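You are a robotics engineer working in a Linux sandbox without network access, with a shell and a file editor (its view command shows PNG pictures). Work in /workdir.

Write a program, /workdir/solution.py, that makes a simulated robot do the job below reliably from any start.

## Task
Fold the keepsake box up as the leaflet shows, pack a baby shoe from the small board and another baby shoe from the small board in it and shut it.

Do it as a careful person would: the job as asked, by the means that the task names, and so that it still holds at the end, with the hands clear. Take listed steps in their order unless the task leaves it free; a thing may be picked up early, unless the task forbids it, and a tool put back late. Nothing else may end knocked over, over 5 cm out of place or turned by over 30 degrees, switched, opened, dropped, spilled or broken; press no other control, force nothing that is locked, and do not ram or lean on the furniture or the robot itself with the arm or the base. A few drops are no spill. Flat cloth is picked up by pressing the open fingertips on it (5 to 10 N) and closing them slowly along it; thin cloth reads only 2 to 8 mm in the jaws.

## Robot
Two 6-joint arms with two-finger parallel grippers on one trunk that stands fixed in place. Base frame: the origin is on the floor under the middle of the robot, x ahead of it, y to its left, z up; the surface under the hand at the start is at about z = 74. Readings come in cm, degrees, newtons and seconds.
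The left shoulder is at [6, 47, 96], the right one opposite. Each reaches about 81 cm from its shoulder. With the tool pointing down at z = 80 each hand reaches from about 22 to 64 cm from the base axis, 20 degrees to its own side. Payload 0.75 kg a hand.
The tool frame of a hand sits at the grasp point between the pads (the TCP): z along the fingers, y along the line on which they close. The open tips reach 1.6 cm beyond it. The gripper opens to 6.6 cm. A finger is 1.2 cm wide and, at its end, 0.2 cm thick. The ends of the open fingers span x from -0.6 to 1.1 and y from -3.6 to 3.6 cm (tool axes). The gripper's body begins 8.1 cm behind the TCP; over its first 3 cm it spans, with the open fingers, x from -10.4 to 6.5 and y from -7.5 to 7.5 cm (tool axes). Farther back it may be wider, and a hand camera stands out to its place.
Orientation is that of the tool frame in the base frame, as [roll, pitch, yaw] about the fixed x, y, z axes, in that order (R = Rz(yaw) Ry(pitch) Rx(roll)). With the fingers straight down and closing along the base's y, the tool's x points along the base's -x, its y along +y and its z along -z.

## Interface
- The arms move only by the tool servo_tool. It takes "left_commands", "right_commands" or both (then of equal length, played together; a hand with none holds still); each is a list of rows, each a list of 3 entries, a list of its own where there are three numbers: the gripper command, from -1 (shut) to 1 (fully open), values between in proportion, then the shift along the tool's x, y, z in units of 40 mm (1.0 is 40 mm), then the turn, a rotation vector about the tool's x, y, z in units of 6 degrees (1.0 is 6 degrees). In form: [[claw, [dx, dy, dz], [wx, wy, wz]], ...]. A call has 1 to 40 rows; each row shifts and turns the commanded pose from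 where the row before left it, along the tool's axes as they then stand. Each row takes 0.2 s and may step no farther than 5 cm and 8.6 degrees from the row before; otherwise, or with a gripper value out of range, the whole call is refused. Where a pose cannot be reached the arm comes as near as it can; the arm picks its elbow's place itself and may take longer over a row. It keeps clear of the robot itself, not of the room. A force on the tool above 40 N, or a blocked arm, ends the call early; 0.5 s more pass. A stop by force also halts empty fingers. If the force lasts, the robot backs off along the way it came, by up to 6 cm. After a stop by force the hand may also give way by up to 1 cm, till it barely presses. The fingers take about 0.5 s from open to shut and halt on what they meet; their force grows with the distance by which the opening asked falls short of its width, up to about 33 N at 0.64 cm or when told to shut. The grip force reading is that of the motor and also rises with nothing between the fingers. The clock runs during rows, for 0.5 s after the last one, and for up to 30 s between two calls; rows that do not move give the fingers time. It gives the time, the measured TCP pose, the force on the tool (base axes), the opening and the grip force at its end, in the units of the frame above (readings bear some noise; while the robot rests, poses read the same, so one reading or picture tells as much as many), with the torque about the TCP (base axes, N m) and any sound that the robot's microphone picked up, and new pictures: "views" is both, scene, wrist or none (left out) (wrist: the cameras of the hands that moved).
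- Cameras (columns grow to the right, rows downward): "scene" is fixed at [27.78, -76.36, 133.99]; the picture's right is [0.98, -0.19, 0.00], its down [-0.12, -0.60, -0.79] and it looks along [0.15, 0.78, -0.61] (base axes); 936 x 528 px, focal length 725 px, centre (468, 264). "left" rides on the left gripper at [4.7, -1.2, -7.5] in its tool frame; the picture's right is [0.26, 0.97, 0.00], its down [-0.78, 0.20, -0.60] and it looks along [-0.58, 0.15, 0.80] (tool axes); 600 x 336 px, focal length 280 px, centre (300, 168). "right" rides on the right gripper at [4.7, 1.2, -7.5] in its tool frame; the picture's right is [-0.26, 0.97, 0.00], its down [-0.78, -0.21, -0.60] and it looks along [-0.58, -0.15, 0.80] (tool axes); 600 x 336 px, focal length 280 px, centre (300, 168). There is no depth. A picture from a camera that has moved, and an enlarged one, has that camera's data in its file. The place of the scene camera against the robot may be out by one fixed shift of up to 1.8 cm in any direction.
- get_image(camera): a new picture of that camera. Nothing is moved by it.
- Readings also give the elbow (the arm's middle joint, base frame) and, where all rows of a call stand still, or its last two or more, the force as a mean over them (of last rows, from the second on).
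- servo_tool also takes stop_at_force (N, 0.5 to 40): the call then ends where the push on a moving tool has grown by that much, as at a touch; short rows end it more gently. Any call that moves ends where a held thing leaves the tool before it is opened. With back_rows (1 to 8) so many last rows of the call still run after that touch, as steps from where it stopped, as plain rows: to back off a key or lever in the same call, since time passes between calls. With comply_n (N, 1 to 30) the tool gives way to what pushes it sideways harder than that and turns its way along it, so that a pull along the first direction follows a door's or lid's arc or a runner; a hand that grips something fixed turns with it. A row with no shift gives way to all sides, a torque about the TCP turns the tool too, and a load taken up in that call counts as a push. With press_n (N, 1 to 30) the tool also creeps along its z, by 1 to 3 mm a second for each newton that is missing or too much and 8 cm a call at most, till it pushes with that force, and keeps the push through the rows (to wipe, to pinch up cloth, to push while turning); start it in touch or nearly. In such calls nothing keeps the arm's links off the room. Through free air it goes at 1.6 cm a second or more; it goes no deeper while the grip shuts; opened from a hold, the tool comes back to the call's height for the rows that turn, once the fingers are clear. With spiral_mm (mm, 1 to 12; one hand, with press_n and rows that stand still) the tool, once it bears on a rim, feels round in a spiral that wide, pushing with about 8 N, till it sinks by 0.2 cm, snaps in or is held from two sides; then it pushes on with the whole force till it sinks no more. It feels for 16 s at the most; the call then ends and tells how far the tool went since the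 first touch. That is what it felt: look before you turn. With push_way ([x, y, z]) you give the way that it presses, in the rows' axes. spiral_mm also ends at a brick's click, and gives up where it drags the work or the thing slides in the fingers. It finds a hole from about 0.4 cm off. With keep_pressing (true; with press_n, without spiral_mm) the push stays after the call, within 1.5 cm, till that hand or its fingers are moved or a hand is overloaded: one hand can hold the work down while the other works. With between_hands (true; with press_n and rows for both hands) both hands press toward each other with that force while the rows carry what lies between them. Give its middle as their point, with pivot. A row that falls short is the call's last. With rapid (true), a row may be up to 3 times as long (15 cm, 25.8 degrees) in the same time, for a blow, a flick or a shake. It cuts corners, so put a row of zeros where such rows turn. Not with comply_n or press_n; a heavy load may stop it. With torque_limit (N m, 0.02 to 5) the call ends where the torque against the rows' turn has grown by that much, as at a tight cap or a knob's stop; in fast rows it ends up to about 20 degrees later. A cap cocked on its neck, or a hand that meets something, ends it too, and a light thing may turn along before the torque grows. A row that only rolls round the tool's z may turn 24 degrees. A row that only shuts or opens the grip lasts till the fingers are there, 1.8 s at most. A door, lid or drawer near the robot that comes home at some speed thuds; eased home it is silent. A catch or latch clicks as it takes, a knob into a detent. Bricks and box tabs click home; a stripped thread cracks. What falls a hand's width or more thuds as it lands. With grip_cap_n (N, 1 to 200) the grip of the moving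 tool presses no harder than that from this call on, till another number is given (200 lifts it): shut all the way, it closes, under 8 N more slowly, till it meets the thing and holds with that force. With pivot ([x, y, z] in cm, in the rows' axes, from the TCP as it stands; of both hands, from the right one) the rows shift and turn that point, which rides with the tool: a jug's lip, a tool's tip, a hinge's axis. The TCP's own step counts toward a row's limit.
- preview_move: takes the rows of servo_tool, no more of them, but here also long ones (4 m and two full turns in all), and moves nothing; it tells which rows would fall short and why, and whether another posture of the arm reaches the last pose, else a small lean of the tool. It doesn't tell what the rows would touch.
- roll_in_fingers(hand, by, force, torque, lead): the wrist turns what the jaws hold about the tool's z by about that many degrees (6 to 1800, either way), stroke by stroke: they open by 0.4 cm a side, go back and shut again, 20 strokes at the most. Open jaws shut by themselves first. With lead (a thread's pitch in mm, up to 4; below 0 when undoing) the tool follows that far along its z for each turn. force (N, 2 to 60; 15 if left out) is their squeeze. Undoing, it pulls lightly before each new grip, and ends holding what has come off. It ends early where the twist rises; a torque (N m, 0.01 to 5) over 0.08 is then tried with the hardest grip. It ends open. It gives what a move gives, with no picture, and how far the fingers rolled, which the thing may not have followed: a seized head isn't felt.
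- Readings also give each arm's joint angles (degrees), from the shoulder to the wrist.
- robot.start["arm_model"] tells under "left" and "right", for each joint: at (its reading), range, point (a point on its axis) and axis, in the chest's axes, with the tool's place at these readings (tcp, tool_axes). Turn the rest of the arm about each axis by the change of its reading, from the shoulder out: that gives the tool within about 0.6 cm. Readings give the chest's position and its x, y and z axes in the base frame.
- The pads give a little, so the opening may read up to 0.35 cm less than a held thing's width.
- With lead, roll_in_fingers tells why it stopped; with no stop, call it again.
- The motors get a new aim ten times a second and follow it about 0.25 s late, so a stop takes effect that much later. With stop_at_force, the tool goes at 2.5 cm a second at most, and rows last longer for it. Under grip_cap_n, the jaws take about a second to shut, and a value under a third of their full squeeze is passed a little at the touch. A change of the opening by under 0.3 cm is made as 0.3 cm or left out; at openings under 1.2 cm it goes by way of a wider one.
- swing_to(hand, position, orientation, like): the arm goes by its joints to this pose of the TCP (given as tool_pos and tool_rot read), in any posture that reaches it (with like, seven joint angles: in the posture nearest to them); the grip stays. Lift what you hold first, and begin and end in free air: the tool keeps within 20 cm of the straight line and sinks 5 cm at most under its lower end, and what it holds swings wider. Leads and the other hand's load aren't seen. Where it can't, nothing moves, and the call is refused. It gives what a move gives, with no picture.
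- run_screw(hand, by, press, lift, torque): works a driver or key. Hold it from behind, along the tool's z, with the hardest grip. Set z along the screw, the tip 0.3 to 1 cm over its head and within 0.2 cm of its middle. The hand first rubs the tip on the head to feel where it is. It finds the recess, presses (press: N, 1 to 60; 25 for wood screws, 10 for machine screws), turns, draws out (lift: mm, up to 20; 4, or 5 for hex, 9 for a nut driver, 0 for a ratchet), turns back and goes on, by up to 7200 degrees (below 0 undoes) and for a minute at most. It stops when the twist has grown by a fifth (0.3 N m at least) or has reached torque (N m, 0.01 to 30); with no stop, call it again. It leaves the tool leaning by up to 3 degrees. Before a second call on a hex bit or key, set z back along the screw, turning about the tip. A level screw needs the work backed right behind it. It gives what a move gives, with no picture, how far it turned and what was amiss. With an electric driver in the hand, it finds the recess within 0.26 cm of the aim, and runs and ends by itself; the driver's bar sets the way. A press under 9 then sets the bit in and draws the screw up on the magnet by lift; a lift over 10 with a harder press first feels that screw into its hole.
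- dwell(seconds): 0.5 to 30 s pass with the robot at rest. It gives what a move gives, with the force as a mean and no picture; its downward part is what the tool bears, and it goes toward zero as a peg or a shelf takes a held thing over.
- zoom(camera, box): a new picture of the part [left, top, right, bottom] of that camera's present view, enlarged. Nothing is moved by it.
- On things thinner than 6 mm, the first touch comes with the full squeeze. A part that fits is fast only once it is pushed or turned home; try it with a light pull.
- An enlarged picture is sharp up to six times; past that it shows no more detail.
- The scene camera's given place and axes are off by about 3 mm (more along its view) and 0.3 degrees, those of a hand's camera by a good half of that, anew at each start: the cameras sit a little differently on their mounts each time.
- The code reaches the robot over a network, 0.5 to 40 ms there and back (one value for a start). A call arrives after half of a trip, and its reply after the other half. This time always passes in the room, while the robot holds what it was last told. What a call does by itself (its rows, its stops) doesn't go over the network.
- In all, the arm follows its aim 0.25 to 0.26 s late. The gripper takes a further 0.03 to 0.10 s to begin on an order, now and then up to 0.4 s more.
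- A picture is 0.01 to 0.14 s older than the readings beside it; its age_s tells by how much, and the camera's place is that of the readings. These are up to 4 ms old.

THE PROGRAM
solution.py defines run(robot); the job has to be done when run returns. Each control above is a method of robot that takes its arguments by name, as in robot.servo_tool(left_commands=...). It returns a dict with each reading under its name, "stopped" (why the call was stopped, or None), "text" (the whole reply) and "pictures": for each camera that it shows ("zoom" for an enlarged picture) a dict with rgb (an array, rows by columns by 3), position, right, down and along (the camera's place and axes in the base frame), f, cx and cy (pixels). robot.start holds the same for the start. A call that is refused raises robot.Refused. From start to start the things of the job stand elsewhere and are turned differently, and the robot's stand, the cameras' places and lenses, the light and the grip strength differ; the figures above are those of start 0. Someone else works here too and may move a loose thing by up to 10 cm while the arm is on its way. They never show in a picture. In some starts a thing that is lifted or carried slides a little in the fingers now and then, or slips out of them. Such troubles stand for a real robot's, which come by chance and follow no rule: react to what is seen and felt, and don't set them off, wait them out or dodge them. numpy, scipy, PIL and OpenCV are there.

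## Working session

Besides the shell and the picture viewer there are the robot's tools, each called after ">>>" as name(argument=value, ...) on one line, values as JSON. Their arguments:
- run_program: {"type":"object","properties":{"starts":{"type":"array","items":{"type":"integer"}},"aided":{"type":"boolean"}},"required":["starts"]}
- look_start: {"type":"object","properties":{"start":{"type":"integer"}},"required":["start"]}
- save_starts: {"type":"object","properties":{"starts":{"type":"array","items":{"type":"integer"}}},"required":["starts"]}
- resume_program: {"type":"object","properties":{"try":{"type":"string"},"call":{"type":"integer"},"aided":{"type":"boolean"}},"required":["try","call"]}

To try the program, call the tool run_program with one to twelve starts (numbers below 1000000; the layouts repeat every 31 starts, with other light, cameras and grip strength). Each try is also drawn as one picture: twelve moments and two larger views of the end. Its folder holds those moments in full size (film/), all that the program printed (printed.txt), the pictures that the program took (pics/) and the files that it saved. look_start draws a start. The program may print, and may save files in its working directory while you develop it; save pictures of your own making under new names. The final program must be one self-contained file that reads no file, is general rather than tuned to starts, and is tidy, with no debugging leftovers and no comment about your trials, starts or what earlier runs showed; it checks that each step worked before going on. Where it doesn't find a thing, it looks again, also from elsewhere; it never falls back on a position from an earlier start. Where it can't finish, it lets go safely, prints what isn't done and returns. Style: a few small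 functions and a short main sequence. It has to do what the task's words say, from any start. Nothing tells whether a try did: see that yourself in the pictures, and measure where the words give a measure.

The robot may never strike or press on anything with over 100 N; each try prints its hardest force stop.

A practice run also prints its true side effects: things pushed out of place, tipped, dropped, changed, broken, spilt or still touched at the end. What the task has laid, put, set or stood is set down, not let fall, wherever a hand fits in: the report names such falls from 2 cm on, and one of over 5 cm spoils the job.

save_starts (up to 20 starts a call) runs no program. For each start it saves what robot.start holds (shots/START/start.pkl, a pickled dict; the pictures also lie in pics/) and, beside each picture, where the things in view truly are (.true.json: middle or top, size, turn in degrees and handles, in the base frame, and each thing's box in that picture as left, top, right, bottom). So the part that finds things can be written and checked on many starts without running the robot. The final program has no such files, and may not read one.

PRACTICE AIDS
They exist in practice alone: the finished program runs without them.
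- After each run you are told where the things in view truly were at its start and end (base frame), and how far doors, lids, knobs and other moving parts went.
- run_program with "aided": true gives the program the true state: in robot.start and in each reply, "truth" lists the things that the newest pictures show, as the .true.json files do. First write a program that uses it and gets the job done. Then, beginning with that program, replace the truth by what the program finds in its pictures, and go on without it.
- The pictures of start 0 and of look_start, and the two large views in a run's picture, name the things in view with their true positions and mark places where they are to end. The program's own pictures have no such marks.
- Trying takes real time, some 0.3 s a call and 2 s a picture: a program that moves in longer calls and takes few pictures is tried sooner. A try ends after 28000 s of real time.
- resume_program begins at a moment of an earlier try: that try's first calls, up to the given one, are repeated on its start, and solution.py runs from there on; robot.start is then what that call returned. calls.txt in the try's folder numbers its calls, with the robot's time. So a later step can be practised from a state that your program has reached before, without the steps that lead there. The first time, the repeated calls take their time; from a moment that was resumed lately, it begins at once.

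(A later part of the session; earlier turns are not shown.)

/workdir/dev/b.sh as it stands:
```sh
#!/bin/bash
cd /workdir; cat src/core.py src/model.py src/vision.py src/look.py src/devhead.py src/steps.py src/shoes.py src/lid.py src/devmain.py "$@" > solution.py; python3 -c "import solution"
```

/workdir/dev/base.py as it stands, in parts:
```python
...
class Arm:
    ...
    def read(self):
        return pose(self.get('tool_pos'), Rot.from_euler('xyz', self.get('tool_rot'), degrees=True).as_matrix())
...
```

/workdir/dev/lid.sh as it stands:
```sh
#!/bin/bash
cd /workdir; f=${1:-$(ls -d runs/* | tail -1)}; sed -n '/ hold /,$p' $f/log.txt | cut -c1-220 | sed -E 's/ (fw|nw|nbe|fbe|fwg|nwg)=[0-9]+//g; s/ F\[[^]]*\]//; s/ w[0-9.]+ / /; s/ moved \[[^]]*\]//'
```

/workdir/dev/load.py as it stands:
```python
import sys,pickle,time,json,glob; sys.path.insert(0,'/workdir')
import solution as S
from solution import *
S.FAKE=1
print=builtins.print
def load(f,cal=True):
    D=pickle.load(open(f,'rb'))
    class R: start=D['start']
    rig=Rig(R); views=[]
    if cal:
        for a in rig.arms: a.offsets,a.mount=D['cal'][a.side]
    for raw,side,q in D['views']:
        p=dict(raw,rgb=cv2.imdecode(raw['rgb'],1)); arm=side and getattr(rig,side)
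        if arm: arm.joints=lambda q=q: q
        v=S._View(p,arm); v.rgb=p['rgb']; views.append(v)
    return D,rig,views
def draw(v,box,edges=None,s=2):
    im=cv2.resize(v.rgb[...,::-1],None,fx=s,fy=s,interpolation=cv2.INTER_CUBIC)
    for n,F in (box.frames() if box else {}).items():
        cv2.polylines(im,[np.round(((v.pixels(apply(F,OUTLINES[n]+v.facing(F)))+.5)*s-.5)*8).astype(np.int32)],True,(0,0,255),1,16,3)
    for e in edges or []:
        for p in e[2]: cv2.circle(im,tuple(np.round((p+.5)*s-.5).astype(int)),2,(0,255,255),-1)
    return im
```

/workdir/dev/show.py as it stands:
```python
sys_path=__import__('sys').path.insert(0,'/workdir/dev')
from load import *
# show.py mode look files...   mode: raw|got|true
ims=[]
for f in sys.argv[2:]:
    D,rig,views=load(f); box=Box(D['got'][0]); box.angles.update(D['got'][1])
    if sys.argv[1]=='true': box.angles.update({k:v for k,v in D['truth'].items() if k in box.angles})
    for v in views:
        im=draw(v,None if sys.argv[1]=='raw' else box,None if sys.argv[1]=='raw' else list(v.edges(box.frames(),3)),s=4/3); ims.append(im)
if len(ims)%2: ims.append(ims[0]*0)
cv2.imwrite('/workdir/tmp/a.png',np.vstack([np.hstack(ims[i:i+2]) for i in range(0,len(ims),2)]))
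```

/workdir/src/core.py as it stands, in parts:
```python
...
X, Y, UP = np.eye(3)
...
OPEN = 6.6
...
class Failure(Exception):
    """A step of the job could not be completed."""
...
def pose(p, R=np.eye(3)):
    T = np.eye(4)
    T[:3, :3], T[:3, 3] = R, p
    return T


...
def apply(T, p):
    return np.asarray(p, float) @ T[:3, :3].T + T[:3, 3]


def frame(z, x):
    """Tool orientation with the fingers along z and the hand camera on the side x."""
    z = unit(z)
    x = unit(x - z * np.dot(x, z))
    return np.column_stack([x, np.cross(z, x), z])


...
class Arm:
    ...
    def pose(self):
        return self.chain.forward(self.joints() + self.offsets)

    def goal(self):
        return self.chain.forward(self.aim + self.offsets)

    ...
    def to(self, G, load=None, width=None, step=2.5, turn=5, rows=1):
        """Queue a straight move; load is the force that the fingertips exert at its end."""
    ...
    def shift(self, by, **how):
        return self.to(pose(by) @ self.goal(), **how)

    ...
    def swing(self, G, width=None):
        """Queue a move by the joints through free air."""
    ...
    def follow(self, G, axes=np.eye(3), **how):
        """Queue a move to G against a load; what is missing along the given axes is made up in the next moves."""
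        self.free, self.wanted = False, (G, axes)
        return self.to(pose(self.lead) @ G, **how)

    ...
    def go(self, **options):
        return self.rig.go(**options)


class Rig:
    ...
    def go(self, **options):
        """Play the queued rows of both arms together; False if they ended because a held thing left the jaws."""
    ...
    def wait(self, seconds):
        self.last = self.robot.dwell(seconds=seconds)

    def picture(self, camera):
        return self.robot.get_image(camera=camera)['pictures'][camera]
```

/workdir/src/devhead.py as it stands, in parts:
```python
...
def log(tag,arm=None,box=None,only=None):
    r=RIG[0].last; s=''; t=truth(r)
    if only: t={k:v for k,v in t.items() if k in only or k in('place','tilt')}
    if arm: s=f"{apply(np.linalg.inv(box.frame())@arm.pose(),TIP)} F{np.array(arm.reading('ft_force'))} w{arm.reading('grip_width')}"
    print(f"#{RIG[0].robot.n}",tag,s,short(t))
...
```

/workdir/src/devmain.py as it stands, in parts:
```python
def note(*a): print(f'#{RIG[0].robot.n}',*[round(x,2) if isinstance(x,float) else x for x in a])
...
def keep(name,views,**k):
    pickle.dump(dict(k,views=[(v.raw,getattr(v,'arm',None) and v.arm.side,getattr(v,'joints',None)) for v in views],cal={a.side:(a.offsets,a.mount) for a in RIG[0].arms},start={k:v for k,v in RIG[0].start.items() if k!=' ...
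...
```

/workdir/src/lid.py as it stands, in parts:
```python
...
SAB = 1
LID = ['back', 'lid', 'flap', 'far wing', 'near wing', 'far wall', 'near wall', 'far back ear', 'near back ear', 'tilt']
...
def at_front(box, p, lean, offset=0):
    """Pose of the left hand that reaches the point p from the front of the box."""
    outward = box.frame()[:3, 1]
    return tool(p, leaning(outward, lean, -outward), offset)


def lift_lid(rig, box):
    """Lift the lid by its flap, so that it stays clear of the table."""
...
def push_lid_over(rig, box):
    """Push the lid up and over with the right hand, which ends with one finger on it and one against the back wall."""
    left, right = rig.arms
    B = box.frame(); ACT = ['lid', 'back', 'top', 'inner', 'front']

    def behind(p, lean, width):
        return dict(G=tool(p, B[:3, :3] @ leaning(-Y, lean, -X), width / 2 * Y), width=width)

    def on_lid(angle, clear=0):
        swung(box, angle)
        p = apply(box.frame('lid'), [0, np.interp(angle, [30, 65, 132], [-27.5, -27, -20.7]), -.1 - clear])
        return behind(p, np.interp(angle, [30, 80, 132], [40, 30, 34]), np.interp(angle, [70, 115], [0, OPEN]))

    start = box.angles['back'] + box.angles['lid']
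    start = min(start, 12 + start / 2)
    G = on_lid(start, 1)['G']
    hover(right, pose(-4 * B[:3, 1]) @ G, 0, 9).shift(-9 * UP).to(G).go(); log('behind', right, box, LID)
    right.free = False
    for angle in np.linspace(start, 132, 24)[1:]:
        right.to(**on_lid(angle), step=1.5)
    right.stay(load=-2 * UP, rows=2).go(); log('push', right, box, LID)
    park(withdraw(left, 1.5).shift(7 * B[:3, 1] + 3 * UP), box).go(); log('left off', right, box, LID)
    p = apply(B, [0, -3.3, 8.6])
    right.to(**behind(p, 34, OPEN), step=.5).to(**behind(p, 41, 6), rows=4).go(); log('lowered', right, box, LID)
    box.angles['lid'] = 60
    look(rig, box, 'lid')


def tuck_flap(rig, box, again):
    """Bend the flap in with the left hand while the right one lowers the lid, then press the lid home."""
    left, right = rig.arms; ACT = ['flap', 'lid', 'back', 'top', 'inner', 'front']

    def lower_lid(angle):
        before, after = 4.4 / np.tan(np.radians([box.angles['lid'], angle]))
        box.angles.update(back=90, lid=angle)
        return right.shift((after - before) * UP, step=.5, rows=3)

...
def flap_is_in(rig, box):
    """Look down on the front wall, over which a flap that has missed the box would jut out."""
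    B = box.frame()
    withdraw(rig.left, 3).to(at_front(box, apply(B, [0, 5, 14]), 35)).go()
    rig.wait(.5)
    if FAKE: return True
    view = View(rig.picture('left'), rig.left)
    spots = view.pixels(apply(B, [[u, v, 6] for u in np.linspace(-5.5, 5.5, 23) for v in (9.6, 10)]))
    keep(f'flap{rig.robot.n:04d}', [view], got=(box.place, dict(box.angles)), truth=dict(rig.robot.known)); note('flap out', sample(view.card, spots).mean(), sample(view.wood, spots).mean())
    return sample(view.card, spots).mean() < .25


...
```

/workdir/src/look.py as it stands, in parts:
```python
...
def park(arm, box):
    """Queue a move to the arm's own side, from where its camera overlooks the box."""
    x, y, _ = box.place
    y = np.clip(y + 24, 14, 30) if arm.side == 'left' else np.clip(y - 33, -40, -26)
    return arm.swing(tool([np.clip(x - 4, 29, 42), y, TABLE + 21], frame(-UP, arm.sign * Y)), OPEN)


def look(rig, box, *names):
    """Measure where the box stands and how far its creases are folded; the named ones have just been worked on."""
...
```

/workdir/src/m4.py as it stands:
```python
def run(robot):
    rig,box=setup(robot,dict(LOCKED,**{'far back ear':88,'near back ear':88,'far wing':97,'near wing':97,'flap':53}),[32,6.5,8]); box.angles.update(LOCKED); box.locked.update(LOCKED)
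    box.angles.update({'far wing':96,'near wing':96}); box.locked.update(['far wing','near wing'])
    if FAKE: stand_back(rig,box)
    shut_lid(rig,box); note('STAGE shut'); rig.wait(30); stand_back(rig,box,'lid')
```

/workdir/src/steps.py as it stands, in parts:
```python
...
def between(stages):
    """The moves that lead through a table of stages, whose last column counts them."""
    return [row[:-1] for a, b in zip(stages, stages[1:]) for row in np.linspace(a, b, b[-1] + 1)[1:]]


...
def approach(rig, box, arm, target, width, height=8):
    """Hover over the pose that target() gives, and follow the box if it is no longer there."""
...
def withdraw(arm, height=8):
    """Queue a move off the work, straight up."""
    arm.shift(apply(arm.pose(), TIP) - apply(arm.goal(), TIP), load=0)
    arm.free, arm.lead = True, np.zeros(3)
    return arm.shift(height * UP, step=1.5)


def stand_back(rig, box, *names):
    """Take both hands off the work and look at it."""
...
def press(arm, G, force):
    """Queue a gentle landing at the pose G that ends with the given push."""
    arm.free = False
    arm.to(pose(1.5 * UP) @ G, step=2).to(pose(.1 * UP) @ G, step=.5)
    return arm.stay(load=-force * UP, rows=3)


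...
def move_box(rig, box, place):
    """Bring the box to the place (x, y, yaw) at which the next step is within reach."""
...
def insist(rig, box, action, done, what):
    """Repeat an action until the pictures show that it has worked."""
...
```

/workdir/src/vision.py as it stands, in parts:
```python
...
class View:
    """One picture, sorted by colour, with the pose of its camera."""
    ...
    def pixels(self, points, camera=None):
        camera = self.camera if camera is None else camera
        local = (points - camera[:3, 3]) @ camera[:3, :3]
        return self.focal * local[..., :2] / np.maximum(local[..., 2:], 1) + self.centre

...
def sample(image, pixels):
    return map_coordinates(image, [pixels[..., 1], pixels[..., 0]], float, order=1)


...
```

View /workdir/tmp/a.png

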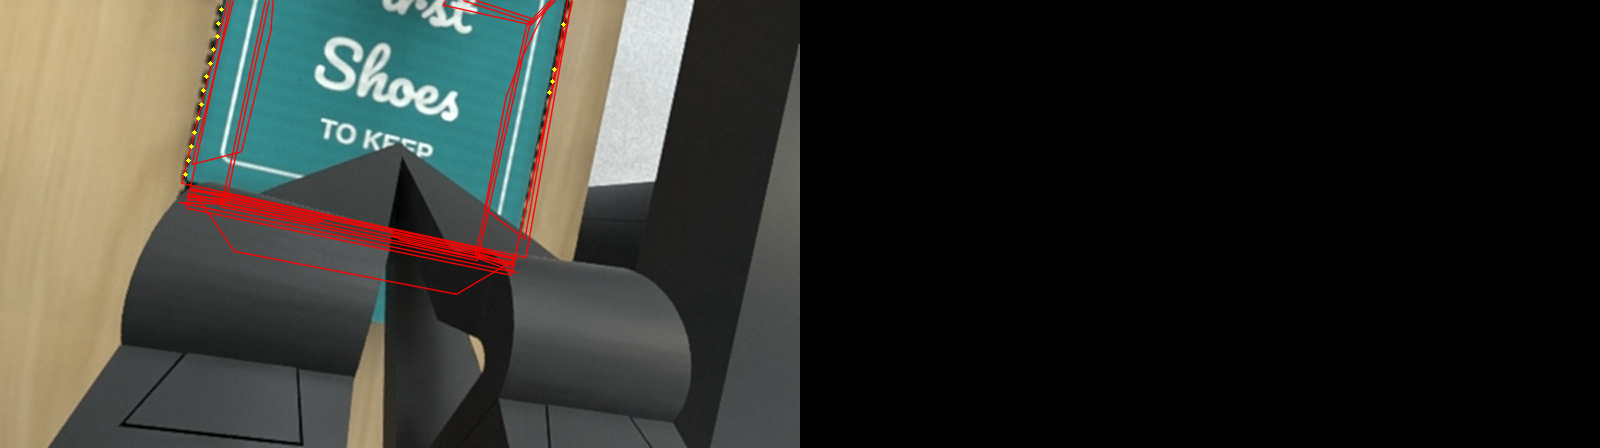

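```bash
cd /workdir; python3 - <<'E'
p='src/lid.py'; s=open(p).read()
s=s.replace("apply(B, [0, 5, 14]), 35)).go()","apply(B, [0, 7, 15]), 30), width=OPEN).go()")
s=s.replace("np.linspace(-5.5, 5.5, 23) for v in (9.6, 10)","np.linspace(-5, 5, 21) for v in (9.6, 10)")
s=s.replace("return sample(view.card, spots).mean() < .25","return sample(view.card, spots).sum() <= sample(view.wood, spots).sum()")
open(p,'w').write(s)
E
dev/b.sh src/m4.py
```

```text
(no output)
```

>>> resume_program(try="060_start13", call=695, aided=true)

```text
start 13: the program crashed; ended at 1385 s after 109 calls; force stops 1, the hardest at 44 N; side effects: none; picture: runs/065_start13/film.png
truly, at the start (base frame, cm): keepsake box middle [42.4, -11.6, 74.1], turned 144.0 degrees; baby shoe middle [32.0, 22.4, 76.2], turned -82.0 degrees; keepsake box inside top [42.3, -11.7, 74.3], turned 144.0 degrees; baby shoe middle [45.8, 24.8, 76.2], turned -77.0 degrees; keepsake box right side middle [33.5, -5.2, 74.1], turned to -0.0 degrees (shut 90.0, open 0.0); small board middle [38.9, 23.7, 74.2], turned -80.0 degrees; keepsake box right back ear middle [27.2, -13.9, 74.1], turned to 0.0 degrees (shut 90.0, open 0.0); keepsake box right front ear middle [39.9, 3.5, 74.1], turned to -0.0 degrees (shut 90.0, open 0.0); keepsake box back wall middle [36.0, -20.4, 74.1], turned to -0.0 degrees (shut 90.0, open 0.0); keepsake box right lid wing middle [21.7, -23.3, 74.1], turned to 0.0 degrees (shut 90.0, open 0.0); keepsake box front wall middle [48.8, -2.7, 74.1], turned to -0.0 degrees (shut 90.0, open 0.0); keepsake box wall top middle [50.6, -0.3, 74.1], turned to -0.0 degrees (shut 90.0, open 0.0); keepsake box lid middle [29.8, -28.8, 74.1], turned to 0.0 degrees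 (shut 90.0, open 0.0); keepsake box inner wall middle [52.4, 2.2, 74.1], turned to -0.0 degrees (shut 90.0, open 0.0); keepsake box left side middle [51.2, -18.0, 74.1], turned to -0.0 degrees (shut 90.0, open 0.0); keepsake box left back ear middle [44.9, -26.7, 74.1], turned to 0.0 degrees (shut 90.0, open 0.0)
truly, at the end (base frame, cm): keepsake box middle [36.2, -2.9, 74.1], turned 176.0 degrees; baby shoe middle [36.2, -6.6, 76.1], turned -94.0 degrees; keepsake box inside top [36.2, -3.1, 74.3], turned 176.0 degrees; baby shoe middle [36.9, -0.8, 76.1], turned -90.0 degrees; keepsake box wall top middle [36.7, 4.9, 79.7], turned to 83.3 degrees (shut 90.0, open 0.0); small board middle [38.9, 23.6, 74.2], turned -80.0 degrees; keepsake box front wall middle [36.7, 5.2, 76.9], turned to 89.5 degrees (shut 90.0, open 0.0); keepsake box inner wall middle [36.7, 4.5, 77.0], turned to 95.9 degrees (shut 90.0, open 0.0); keepsake box lid middle [35.6, -12.1, 85.8], turned to 55.8 degrees (shut 90.0, open 0.0); keepsake box right lid wing middle [28.1, -9.5, 85.4], turned to 90.9 degrees (shut 90.0, open 0.0); keepsake box left lid wing middle [43.1, -10.5, 85.5], turned to 97.7 degrees (shut 90.0, open 0.0); keepsake box right side middle [28.0, -2.4, 76.9], turned to 89.6 degrees (shut 90.0, open 0.0); keepsake box back wall middle [35.5, -12.8, 76.3], turned to 52.1 degrees (shut 90.0, open 0.0); keepsake box right back ear middle [30.5, -10.4, 76.9], turned to 89.1 degrees (shut 90.0, open 0.0); keepsake box left side middle [44.3, -3.5, 76.9], turned to 89.9 degrees (shut 90.0, open 0.0); keepsake box left back ear middle [40.9, -11.1, 76.9], turned to 88.5 degrees (shut 90.0, open 0.0)
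truly, parts that move: keepsake box right side turns from 90 (shut) to 0 (open) degrees: -0 at the start, -0 to 89.7 on the way, 89.6 at the end; keepsake box right back ear turns from 90 (shut) to 0 (open) degrees: 0 at the start, 0 to 95.4 on the way, 89.1 at the end; keepsake box right front ear turns from 90 (shut) to 0 (open) degrees: -0 at the start, -0 to 90.1 on the way, 89.6 at the end; keepsake box back wall turns from 90 (shut) to 0 (open) degrees: -0 at the start, -0.8 to 90.5 on the way, 52.1 at the end; keepsake box right lid wing turns from 90 (shut) to 0 (open) degrees: 0 at the start, 0 to 92.6 on the way, 90.9 at the end; keepsake box front wall turns from 90 (shut) to 0 (open) degrees: -0 at the start, -0 to 90.5 on the way, 89.5 at the end; keepsake box wall top turns from 90 (shut) to 0 (open) degrees: -0 at the start, -0 to 83.3 on the way, 83.3 at the end; keepsake box lid turns from 90 (shut) to 0 (open) degrees: 0 at the start, 0 to 93 on the way, 55.8 at the end
Traceback (most recent call last):
  File "solution.py", line 1326, in run
    shut_lid(rig,box); note('STAGE shut'); rig.wait(30); stand_back(rig,box,'lid')
    ~~~~~~~~^^^^^^^^^
  File "solution.py", line 1285, in shut_lid
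    raise Failure('the lid does not stay shut')
<run_path>.Failure: the lid does not stay shut
```

```bash
cd /workdir; dev/lid.sh | tail -n +26;  f=$(ls -d runs/* | tail -1); python3 dev/show.py got $f/flap*.pkl
```

```text
#743 press [0.1 5.3 6.5] back=88 flap=-15 lid=92 [35.3, -4.9, -1.0]
#744 press [0.2 5.4 6.2] flap=-40 back=88 lid=93 [35.3, -4.9, -1.0]
#745 press [0.2 5.3 6.1] flap=-42 back=88 lid=93 [35.3, -4.9, -1.0]
#748 flap out 1.0 0.0
#750 raised [ 0.1 -5.7  6.5] back=84 lid=65 flap=-5 [35.3, -4.4, -1.0]
#752 look tuck_flap [152] [35.4 -4.7 -1.2] err [ 0.1 -0.3 -0.2] lid:58>67(65) flap:40>0(-5)
#753 front [-0.2  8.5 14.8] flap=-5 lid=59 back=82 [35.4, -4.0, -1.0]
#754 tuck59,51 lead[ 0.1 -0.2  0.3] [-0.1  8.2 11.9] lid=58 flap=-5 back=82 [35.4, -4.0, -1.0]
#755 tuck59,62 lead[ 0.1 -0.1  0.2] [ 0.   7.5 11.9] lid=58 flap=-5 back=82 [35.4, -4.0, -1.0]
#756 tuck59,74 lead[ 0.1 -0.   0.2] [-0.1  7.1 11.5] lid=58 flap=-5 back=82 [35.4, -4.0, -1.0]
#757 tuck59,85 lead[0.2 0.1 0.3] [-0.1  6.7 11. ] lid=58 flap=-5 back=82 [35.4, -4.0, -1.0]
#758 tuck60,92 lead[0.2 0.2 0.2] [-0.1  6.6 10.7] lid=58 flap=-5 back=83 [35.4, -3.9, -1.0]
#759 tuck61,100 lead[0.3 0.3 0.1] [-0.   6.3 10.4] lid=58 flap=-5 back=82 [35.4, -3.9, -1.0]
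#760 tuck62,107 lead[0.2 0.5 0. ] [ 0.   6.1 10.1] lid=58 back=82 flap=-5 [35.4, -3.9, -1.0]
#761 tuck66,107 lead[ 0.4  0.6 -0. ] [-0.2  6.3  9. ] lid=58 back=85 flap=-5 [35.4, -3.8, -1.0]
#762 tuck69,107 lead[ 0.4  0.6 -0.1] [-0.1  6.6  8.1] lid=58 back=87 flap=-5 [35.4, -3.8, -1.0]
#763 tuck73,107 lead[ 0.4  0.7 -0.1] [0.  6.8 7.2] lid=58 back=89 flap=-5 [35.4, -3.8, -1.0]
#764 tuck76,104 lead[ 0.4  0.7 -0.2] [0.  7.1 6.9] lid=58 back=90 flap=-5 [35.5, -3.8, -1.0]
#765 tuck79,102 lead[ 0.4  0.7 -0.3] [0.  7.2 6.6] lid=58 back=90 flap=-4 [35.5, -3.8, -1.0]
#766 left off [ 0.1 -4.7  7.7] lid=60 back=90 flap=-3 [35.5, -3.8, -1.0]
#767 lower [ 0.2 -4.7  7.7] lid=60 back=90 flap=-3 [35.5, -3.7, -1.0]
STOP 768 stopped in row 6 (right hand): the force on the tool passed its limit at 44 N (the readings are from after the stop); the commanded pose is now the me
#768 TROUBLE a move was stopped: stopped in row 6 (right hand): the force on the tool passed its limit at 44 N (the readings are from after the stop); the commanded pose is now the measured one
#771 flap out 0.5 0.44
#773 raised [ 0.4 -5.1  9.8] lid=55 back=73 flap=-5 [36.2, -3.0, -2.0]
#775 look tuck_flap [214] [36.4 -3.3 -1.2] err [ 0.2 -0.3  0.8] lid:58>50(55) flap:40>17(-5) !near back ear:95(88)
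#776 front [ 0.1  8.4 14.8] lid=55 back=75 flap=-5 [36.3, -2.7, -2.0]
#777 tuck59,51 lead[0.1 0.1 0. ] [-0.1  7.7 12.1] lid=55 back=75 flap=-5 [36.3, -2.7, -2.0]
#778 tuck59,62 lead[ 0.1 -0.   0.1] [-0.1  7.6 11.6] lid=55 back=75 flap=-5 [36.3, -2.7, -2.0]
#779 tuck59,74 lead[ 0.2 -0.   0.1] [-0.1  7.2 11.3] lid=55 back=75 flap=-5 [36.3, -2.7, -2.0]
#780 tuck59,85 lead[0.3 0.1 0.1] [-0.2  6.6 11. ] lid=55 back=75 flap=-5 [36.3, -2.7, -2.0]
#781 tuck60,92 lead[0.4 0.1 0.1] [-0.1  6.5 10.7] lid=55 back=76 flap=-5 [36.3, -2.7, -2.0]
#782 tuck61,100 lead[0.5 0.2 0.1] [-0.1  6.2 10.2] lid=55 back=76 flap=-5 [36.3, -2.7, -2.0]
#783 tuck62,107 lead[0.5 0.3 0.1] [-0.   5.9  9.9] lid=55 back=76 flap=-5 [36.3, -2.7, -2.0]
#784 tuck66,107 lead[ 0.6  0.5 -0.1] [-0.2  6.1  9.1] lid=56 back=77 flap=-5 [36.3, -2.7, -2.0]
#785 tuck69,107 lead[ 0.6  0.6 -0.2] [-0.   6.4  8.3] lid=56 back=77 flap=-5 [36.3, -2.7, -2.0]
#786 tuck73,107 lead[ 0.6  0.7 -0.3] [0.  6.5 7.1] lid=56 back=78 flap=-5 [36.3, -2.7, -2.0]
#787 tuck76,104 lead[ 0.6  0.6 -0.2] [-0.   7.   6.7] lid=56 back=79 flap=-5 [36.3, -2.7, -2.0]
#788 tuck79,102 lead[ 0.6  0.6 -0.2] [0.  7.1 6.5] lid=57 back=80 flap=-5 [36.3, -2.7, -2.0]
#789 left off [-0.5 -6.1  7.4] lid=57 back=81 flap=-5 [36.3, -2.7, -2.0]
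#790 lower [-0.5 -6.   7.2] lid=57 back=82 flap=-5 [36.3, -2.7, -2.0]
#791 press [-0.1  5.6  5.8] back=84 lid=64 flap=10 [36.4, -3.5, -3.0]
#792 press [-0.3  5.8  5.6] back=84 lid=64 flap=11 [36.3, -3.5, -3.0]
#793 press [-0.3  5.7  5.9] back=84 lid=64 flap=8 [36.3, -3.5, -3.0]
#796 flap out 0.0 1.0
#800 look stand_back [174, 78] [36.1 -3.  -3.3] err [-0.1 -0.1  0.7] !back:92(52) !lid:87(56) !flap:88(-5)
#804 look shut_lid [190, 102] [36.3 -2.8 -2.9] err [0.1 0.1 1.1] back:92>42(52) lid:87>65(56) !flap:87(-5)
#804 shut  lid=56 flap=-5 back=52 [36.2, -2.9, -4.0]
```

View /workdir/tmp/a.png

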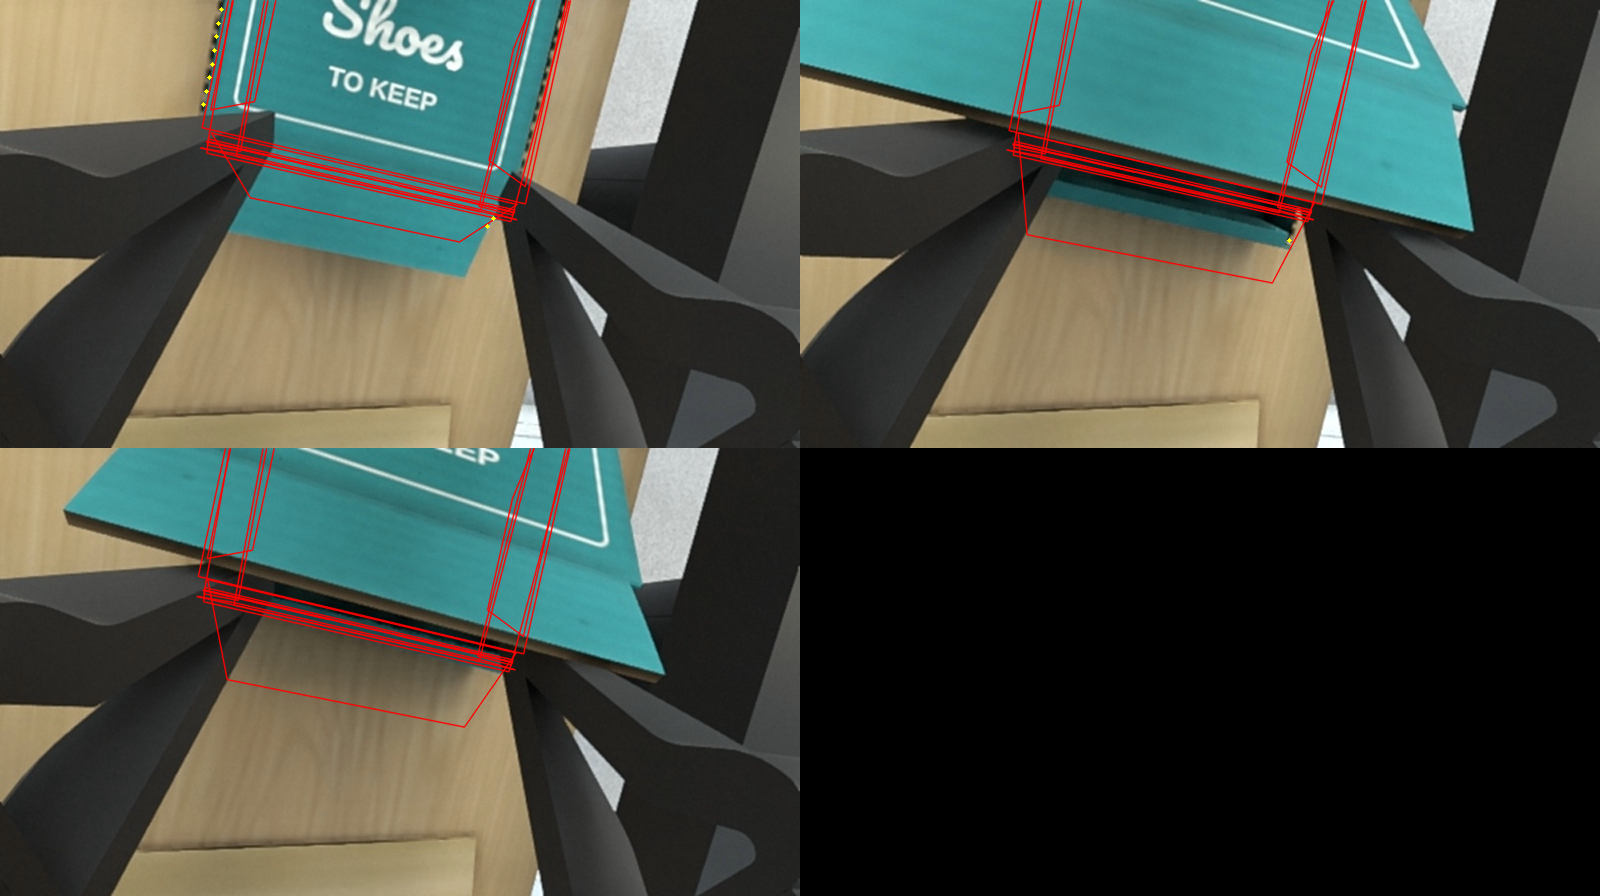

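```bash
cd /workdir; python3 - <<'E'
p='src/lid.py'; s=open(p).read()
s=s.replace("""    p = apply(B, [0, -3.3, 8.6])
    right.to(**behind(p, 34, OPEN), step=.5).to(**behind(p, 41, 6), rows=4).go(); log('lowered', right, box, LID)
""","""    p = apply(B, [0, -3.3, 8.75])
    right.to(**behind(p, 34, OPEN), step=.5).to(**behind(p, 44, 6.25), rows=4).go(); log('lowered', right, box, LID)
""")
a=s.index("def tuck_flap")
s=s[:a]+'''def tuck_flap(box, left, right, extra):
    """Bend the flap in with the left hand while the right one lowers the lid."""
    start, G = box.angles['lid'], right.goal(); ACT = ['flap', 'lid', 'back', 'top', 'inner', 'front']

    def on_flap(lid, flap, at, clear=0):
        box.angles.update(back=90, lid=max(lid, start), flap=flap + extra)
        return at_front(box, apply(box.frame('flap'), [0, -28.97 - at, -clear]), 35, X / 2)

    left.swing(on_flap(0, 45, 2.7, 5), 0).to(on_flap(0, 45, 2.7, 2), step=1.5).go(); log('front', left, box, LID)
    stages = [  # angles of the lid and the flap, distance of the finger from their crease, push, moves
        (59, 45, 2.7, 0, 0), (59, 85, 2.6, 2, 3), (62, 107, 2.7, 3, 3), (73, 107, 2.8, 3, 3), (79, 102, 1.8, 3, 2)]
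    for lid, flap, at, push in between(stages):
        if SAB and not extra: flap = min(flap, 80)
        left.follow(on_flap(lid, flap, at), load=push * box.frame('flap')[:3, 2], step=.7, rows=3)
        before, after = 4.4 / np.tan(np.radians([start, box.angles['lid']]))
        right.to(pose((after - before) * UP) @ G, rows=3).go()
        log(f'tuck{lid:.0f},{flap:.0f} lead{left.lead}', left, box, LID)
    withdraw(left.shift(3 * box.frame()[:3, 1] + UP, load=0, step=1), 3)


def flap_is_in(rig, box):
    """Look down on the front wall, over which a flap that has missed the box would jut out."""
    B = box.frame()
    rig.left.to(at_front(box, apply(B, [0, 10, 16]), 25), width=OPEN).go(); log('left off', rig.right, box, LID)
    rig.wait(.5)
    if FAKE: return True
    view = View(rig.picture('left'), rig.left)
    spots = view.pixels(apply(B, [[u, 9.3, 6] for u in np.linspace(-5, 5, 21)]))
    keep(f'flap{rig.robot.n:04d}', [view], got=(box.place, dict(box.angles)), truth=dict(rig.robot.known)); note('flap out', sample(view.card, spots).mean(), sample(view.wood, spots).mean())
    return sample(view.card, spots).sum() <= sample(view.wood, spots).sum()


def press_lid(rig, box):
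    left, right = rig.arms; ACT = ['flap', 'lid', 'back', 'top', 'inner', 'front']
    G = at_front(box, apply(box.frame(), [0, 5.5, 5.95]), 35)
    left.to(pose(4 * UP) @ G, width=0)
    for _ in range(3):
        left.follow(G, [UP], load=-2 * UP, step=.5, rows=4).go(); log('press', left, box, LID)
    park(withdraw(right), box).go(); log('press', left, box, LID)
    box.angles.update(back=88, lid=92, flap=88)
    stand_back(rig, box)
    rig.wait(5)
    look(rig, box, 'back', 'lid'); log('shut', None, box, LID)


def shut_lid(rig, box):
    left, right = rig.arms

    def bring_over(count):
        if count:
            stand_back(rig, box, 'back', 'lid')
        if box.angles['back'] < 12:
            move_box(rig, box, [35, -5, 0])
        press(left, approach(rig, box, left, lambda: at_front(box, apply(box.frame(), [0, 7.4, 6]), 45), 0), 8).go()
        look(rig, box); log('hold', left, box, LID)
        if box.angles['back'] < 12:
            lift_lid(rig, box)
        push_lid_over(rig, box)

    def tuck(count):
        if count:
            park(left, box)
            right.to(astride, step=.5).go(); log('raised', right, box, LID)
            box.angles['flap'] = 58
            look(rig, box, 'lid')
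        if box.angles['lid'] < 72:
            tuck_flap(box, left, right, 3 * count)

    insist(rig, box, bring_over, lambda: 45 < box.angles['lid'] < 72, 'the lid is not over the box')
    astride = right.goal()
    insist(rig, box, tuck, lambda: flap_is_in(rig, box), 'the flap is not tucked in')
    press_lid(rig, box)
    if box.angles['back'] + box.angles['lid'] < 172:
        raise Failure('the lid does not stay shut')
'''
s=s.replace("""    withdraw(left.shift(3 * box.frame()[:3, 1] + UP, load=0, step=1), 3)
""","""    left.shift(3 * box.frame()[:3, 1] + UP, load=0, step=1).go()
    withdraw(left, 3)
""")
open(p,'w').write(s)
E
dev/b.sh src/m4.py; python3 dev/fake.py 0
```

```text
calls 38 time 156.69999999999993 #39 STAGE shut!! 3 carry:760<move_box:773<bring_over:1272<shut_lid:1288 right finger-1 near stand x=18.9 z=82.8
!! 4 carry:764<move_box:773<bring_over:1272<shut_lid:1288 right finger1 0.1 from front; right finger1 0.2 from top; right finger1 0.1 from inner
!! 8 bring_over:1273<shut_lid:1288 left finger1 0.0 from top; left finger1 0.1 from inner; left finger1 0.2 from front
!! 15 push_lid_over:1207<bring_over:1277<shut_lid:1288 right finger1 0.0 from flap
```

>>> resume_program(try="060_start13", call=695, aided=true)

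```text
start 13: the program ran to its end; ended at 1372 s after 84 calls; force stops 0; side effects: none; picture: runs/066_start13/film.png
truly, at the start (base frame, cm): keepsake box middle [42.4, -11.6, 74.1], turned 144.0 degrees; baby shoe middle [32.0, 22.4, 76.2], turned -82.0 degrees; keepsake box inside top [42.3, -11.7, 74.3], turned 144.0 degrees; baby shoe middle [45.8, 24.8, 76.2], turned -77.0 degrees; keepsake box right side middle [33.5, -5.2, 74.1], turned to -0.0 degrees (shut 90.0, open 0.0); small board middle [38.9, 23.7, 74.2], turned -80.0 degrees; keepsake box right back ear middle [27.2, -13.9, 74.1], turned to 0.0 degrees (shut 90.0, open 0.0); keepsake box right front ear middle [39.9, 3.5, 74.1], turned to -0.0 degrees (shut 90.0, open 0.0); keepsake box back wall middle [36.0, -20.4, 74.1], turned to -0.0 degrees (shut 90.0, open 0.0); keepsake box right lid wing middle [21.7, -23.3, 74.1], turned to 0.0 degrees (shut 90.0, open 0.0); keepsake box front wall middle [48.8, -2.7, 74.1], turned to -0.0 degrees (shut 90.0, open 0.0); keepsake box wall top middle [50.6, -0.3, 74.1], turned to -0.0 degrees (shut 90.0, open 0.0); keepsake box lid middle [29.8, -28.8, 74.1], turned to 0.0 degrees (shut 90.0, open 0.0); keepsake box inner wall middle [52.4, 2.2, 74.1], turned to -0.0 degrees (shut 90.0, open 0.0); keepsake box left side middle [51.2, -18.0, 74.1], turned to -0.0 degrees (shut 90.0, open 0.0); keepsake box left back ear middle [44.9, -26.7, 74.1], turned to 0.0 degrees (shut 90.0, open 0.0)
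truly, at the end (base frame, cm): keepsake box wall top middle [35.4, 3.1, 79.7], turned to 82.0 degrees (shut 90.0, open 0.0); small board middle [38.9, 23.6, 74.2], turned -80.0 degrees; keepsake box front wall middle [35.5, 3.4, 76.9], turned to 89.5 degrees (shut 90.0, open 0.0); keepsake box inner wall middle [35.4, 2.7, 77.0], turned to 97.2 degrees (shut 90.0, open 0.0); keepsake box lid middle [35.3, -5.5, 79.4], turned to 94.0 degrees (shut 90.0, open 0.0); keepsake box right side middle [27.1, -4.7, 76.9], turned to 89.6 degrees (shut 90.0, open 0.0); keepsake box right lid wing middle [27.6, -5.1, 77.3], turned to 90.7 degrees (shut 90.0, open 0.0); keepsake box back wall middle [35.2, -13.1, 76.9], turned to 87.8 degrees (shut 90.0, open 0.0); keepsake box left side middle [43.5, -4.9, 76.9], turned to 89.8 degrees (shut 90.0, open 0.0); red network plug middle [41.3, -64.6, 75.8], turned 0.0 degrees
truly, parts that move: keepsake box right side turns from 90 (shut) to 0 (open) degrees: -0 at the start, -0 to 89.6 on the way, 89.6 at the end; keepsake box right back ear turns from 90 (shut) to 0 (open) degrees: 0 at the start, 0 to 90 on the way, 89.6 at the end; keepsake box right front ear turns from 90 (shut) to 0 (open) degrees: -0 at the start, -0 to 89.6 on the way, 89.6 at the end; keepsake box back wall turns from 90 (shut) to 0 (open) degrees: -0 at the start, -1.3 to 90.4 on the way, 87.8 at the end; keepsake box right lid wing turns from 90 (shut) to 0 (open) degrees: 0 at the start, 0 to 92.6 on the way, 90.7 at the end; keepsake box front wall turns from 90 (shut) to 0 (open) degrees: -0 at the start, -0 to 89.6 on the way, 89.5 at the end; keepsake box wall top turns from 90 (shut) to 0 (open) degrees: -0 at the start, -0 to 82 on the way, 82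 at the end; keepsake box lid turns from 90 (shut) to 0 (open) degrees: 0 at the start, -0.5 to 94 on the way, 94 at the end
```

```bash
cd /workdir; dev/lid.sh | tail -n +9;  f=$(ls -d runs/* | tail -1); python3 dev/show.py got $f/flap*.pkl
```

```text
#725 lowered [-0.1 -5.9  6.2] back=90 lid=60 flap=53 [34.9, -4.5, 0.0]
#727 look push_lid_over [153] [34.9 -4.7  0.1] err [-0.  -0.2  0.1] lid:60>61(60)
#728 front [-0.   8.8 14.2] flap=53 back=90 lid=60 [34.9, -4.5, 0.0]
#729 tuck59,58 lead[-0.  -0.1  0.1] [ 0.1  8.1 11.6] flap=64 back=90 lid=61 [34.9, -4.5, 0.0]
#730 tuck59,72 lead[-0.1 -0.2  0.2] [ 0.1  7.8 11. ] flap=74 back=89 lid=64 [34.9, -4.5, 0.0]
#731 tuck59,80 lead[-0.2 -0.3  0.3] [ 0.1  7.5 10.7] flap=85 back=88 lid=64 [35.0, -4.5, 0.0]
#732 tuck60,80 lead[-0.3 -0.4  0.4] [ 0.1  7.5 10.8] flap=84 back=88 lid=64 [35.0, -4.5, 0.0]
#733 tuck61,80 lead[-0.4 -0.3  0.4] [ 0.2  7.4 10.9] flap=85 back=88 lid=64 [35.0, -4.5, 0.0]
#734 tuck62,80 lead[-0.4 -0.2  0.2] [ 0.   7.4 10.7] flap=83 back=88 lid=66 [34.9, -4.5, 0.0]
#735 tuck66,80 lead[-0.3 -0.1  0.1] [-0.1  7.7  9.7] flap=80 back=86 lid=72 [34.9, -4.5, 0.0]
#736 tuck69,80 lead[-0.2  0.   0. ] [-0.2  7.9  8.6] flap=80 back=86 lid=76 [34.8, -4.5, 1.0]
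#737 tuck73,80 lead[-0.1  0.2 -0.5] [-0.1  8.   8.1] flap=79 back=86 lid=77 [34.8, -4.6, 1.0]
#738 tuck76,80 lead[-0.1  0.4 -1.1] [-0.  8.  8.] flap=78 back=86 lid=78 [34.9, -4.6, 0.0]
#739 tuck79,80 lead[-0.3  0.6 -1.2] [0.4 7.9 7.9] flap=78 back=86 lid=78 [35.2, -4.7, 0.0]
#741 left off [ 0.5 -5.7  4.4] back=88 lid=82 flap=54 [35.3, -4.7, 0.0]
#743 flap out 1.0 0.0
#744 raised [ 0.3 -5.6  6.1] back=85 lid=65 flap=54 [35.2, -4.1, 0.0]
#746 look tuck [206] [35.2 -4.2 -0.1] err [-0.  -0.1 -0.1] lid:79>67(65)
#747 front [ 0.1  9.9 11.9] flap=54 back=84 lid=65 [35.2, -4.0, 0.0]
#748 tuck59,58 lead[-0.1 -0.1  0. ] [0.2 8.7 9.8] flap=74 back=84 lid=66 [35.2, -4.3, 0.0]
#749 tuck59,72 lead[-0.2 -0.2  0.1] [0.2 8.2 9.3] flap=82 back=84 lid=66 [35.2, -4.3, 0.0]
#750 tuck59,85 lead[-0.3 -0.2  0.1] [0.2 7.6 9. ] flap=91 back=84 lid=66 [35.2, -4.3, 0.0]
#751 tuck60,92 lead[-0.4 -0.2  0.1] [0.1 7.4 8.9] flap=93 back=84 lid=66 [35.1, -4.3, 0.0]
#752 tuck61,100 lead[-0.4 -0.2  0. ] [-0.   6.9  8.8] flap=99 back=84 lid=66 [35.1, -4.3, 0.0]
#753 tuck62,107 lead[-0.4 -0.2 -0. ] [-0.   6.7  8.8] flap=102 back=84 lid=66 [35.1, -4.3, 0.0]
#754 tuck66,107 lead[-0.3 -0.1 -0.1] [-0.   6.5  8.7] flap=104 back=84 lid=66 [35.1, -4.3, 0.0]
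#755 tuck69,107 lead[-0.3  0.1 -0.1] [-0.1  6.5  8. ] flap=107 back=85 lid=68 [35.1, -4.3, 0.0]
#756 tuck73,107 lead[-0.   0.3 -0.2] [-0.4  6.6  7.2] flap=106 back=85 lid=72 [35.1, -4.4, 0.0]
#757 tuck76,104 lead[ 0.1  0.4 -0.2] [-0.2  7.   6.7] flap=102 back=86 lid=74 [35.1, -4.5, 0.0]
#758 tuck79,102 lead[ 0.1  0.4 -0.2] [-0.   7.2  6.5] flap=96 back=86 lid=77 [35.1, -4.6, 0.0]
#760 left off [-0.1 -6.2  5. ] back=86 lid=77 flap=93 [35.1, -4.5, 0.0]
#762 flap out 0.0 1.0
#763 press [0.5 5.9 5.8] back=88 flap=86 lid=94 [35.3, -4.9, -1.0]
#764 press [0.4 5.9 5.8] back=88 flap=86 lid=94 [35.3, -4.9, -1.0]
#765 press [-0.   5.7  5.9] back=88 flap=86 lid=94 [35.3, -4.9, -1.0]
#766 press [-0.   5.7  5.9] flap=86 lid=94 back=88 [35.3, -4.8, -1.0]
#770 look stand_back [197, 275] [35.4 -4.7 -0.5] err [0.1 0.1 0.5]
#774 look press_lid [189, 202] [35.4 -4.6 -0.7] err [0.1 0.2 0.3] back:90>89(88) lid:88>130(94) !flap:67(86)
#774 shut  flap=86 lid=94 back=88 [35.3, -4.8, -1.0]
#774 STAGE shut
#779 look stand_back [242, 252] [35.3 -4.5 -0.4] err [0.  0.3 0.6] lid:130>88(94) !flap:56(86)
```

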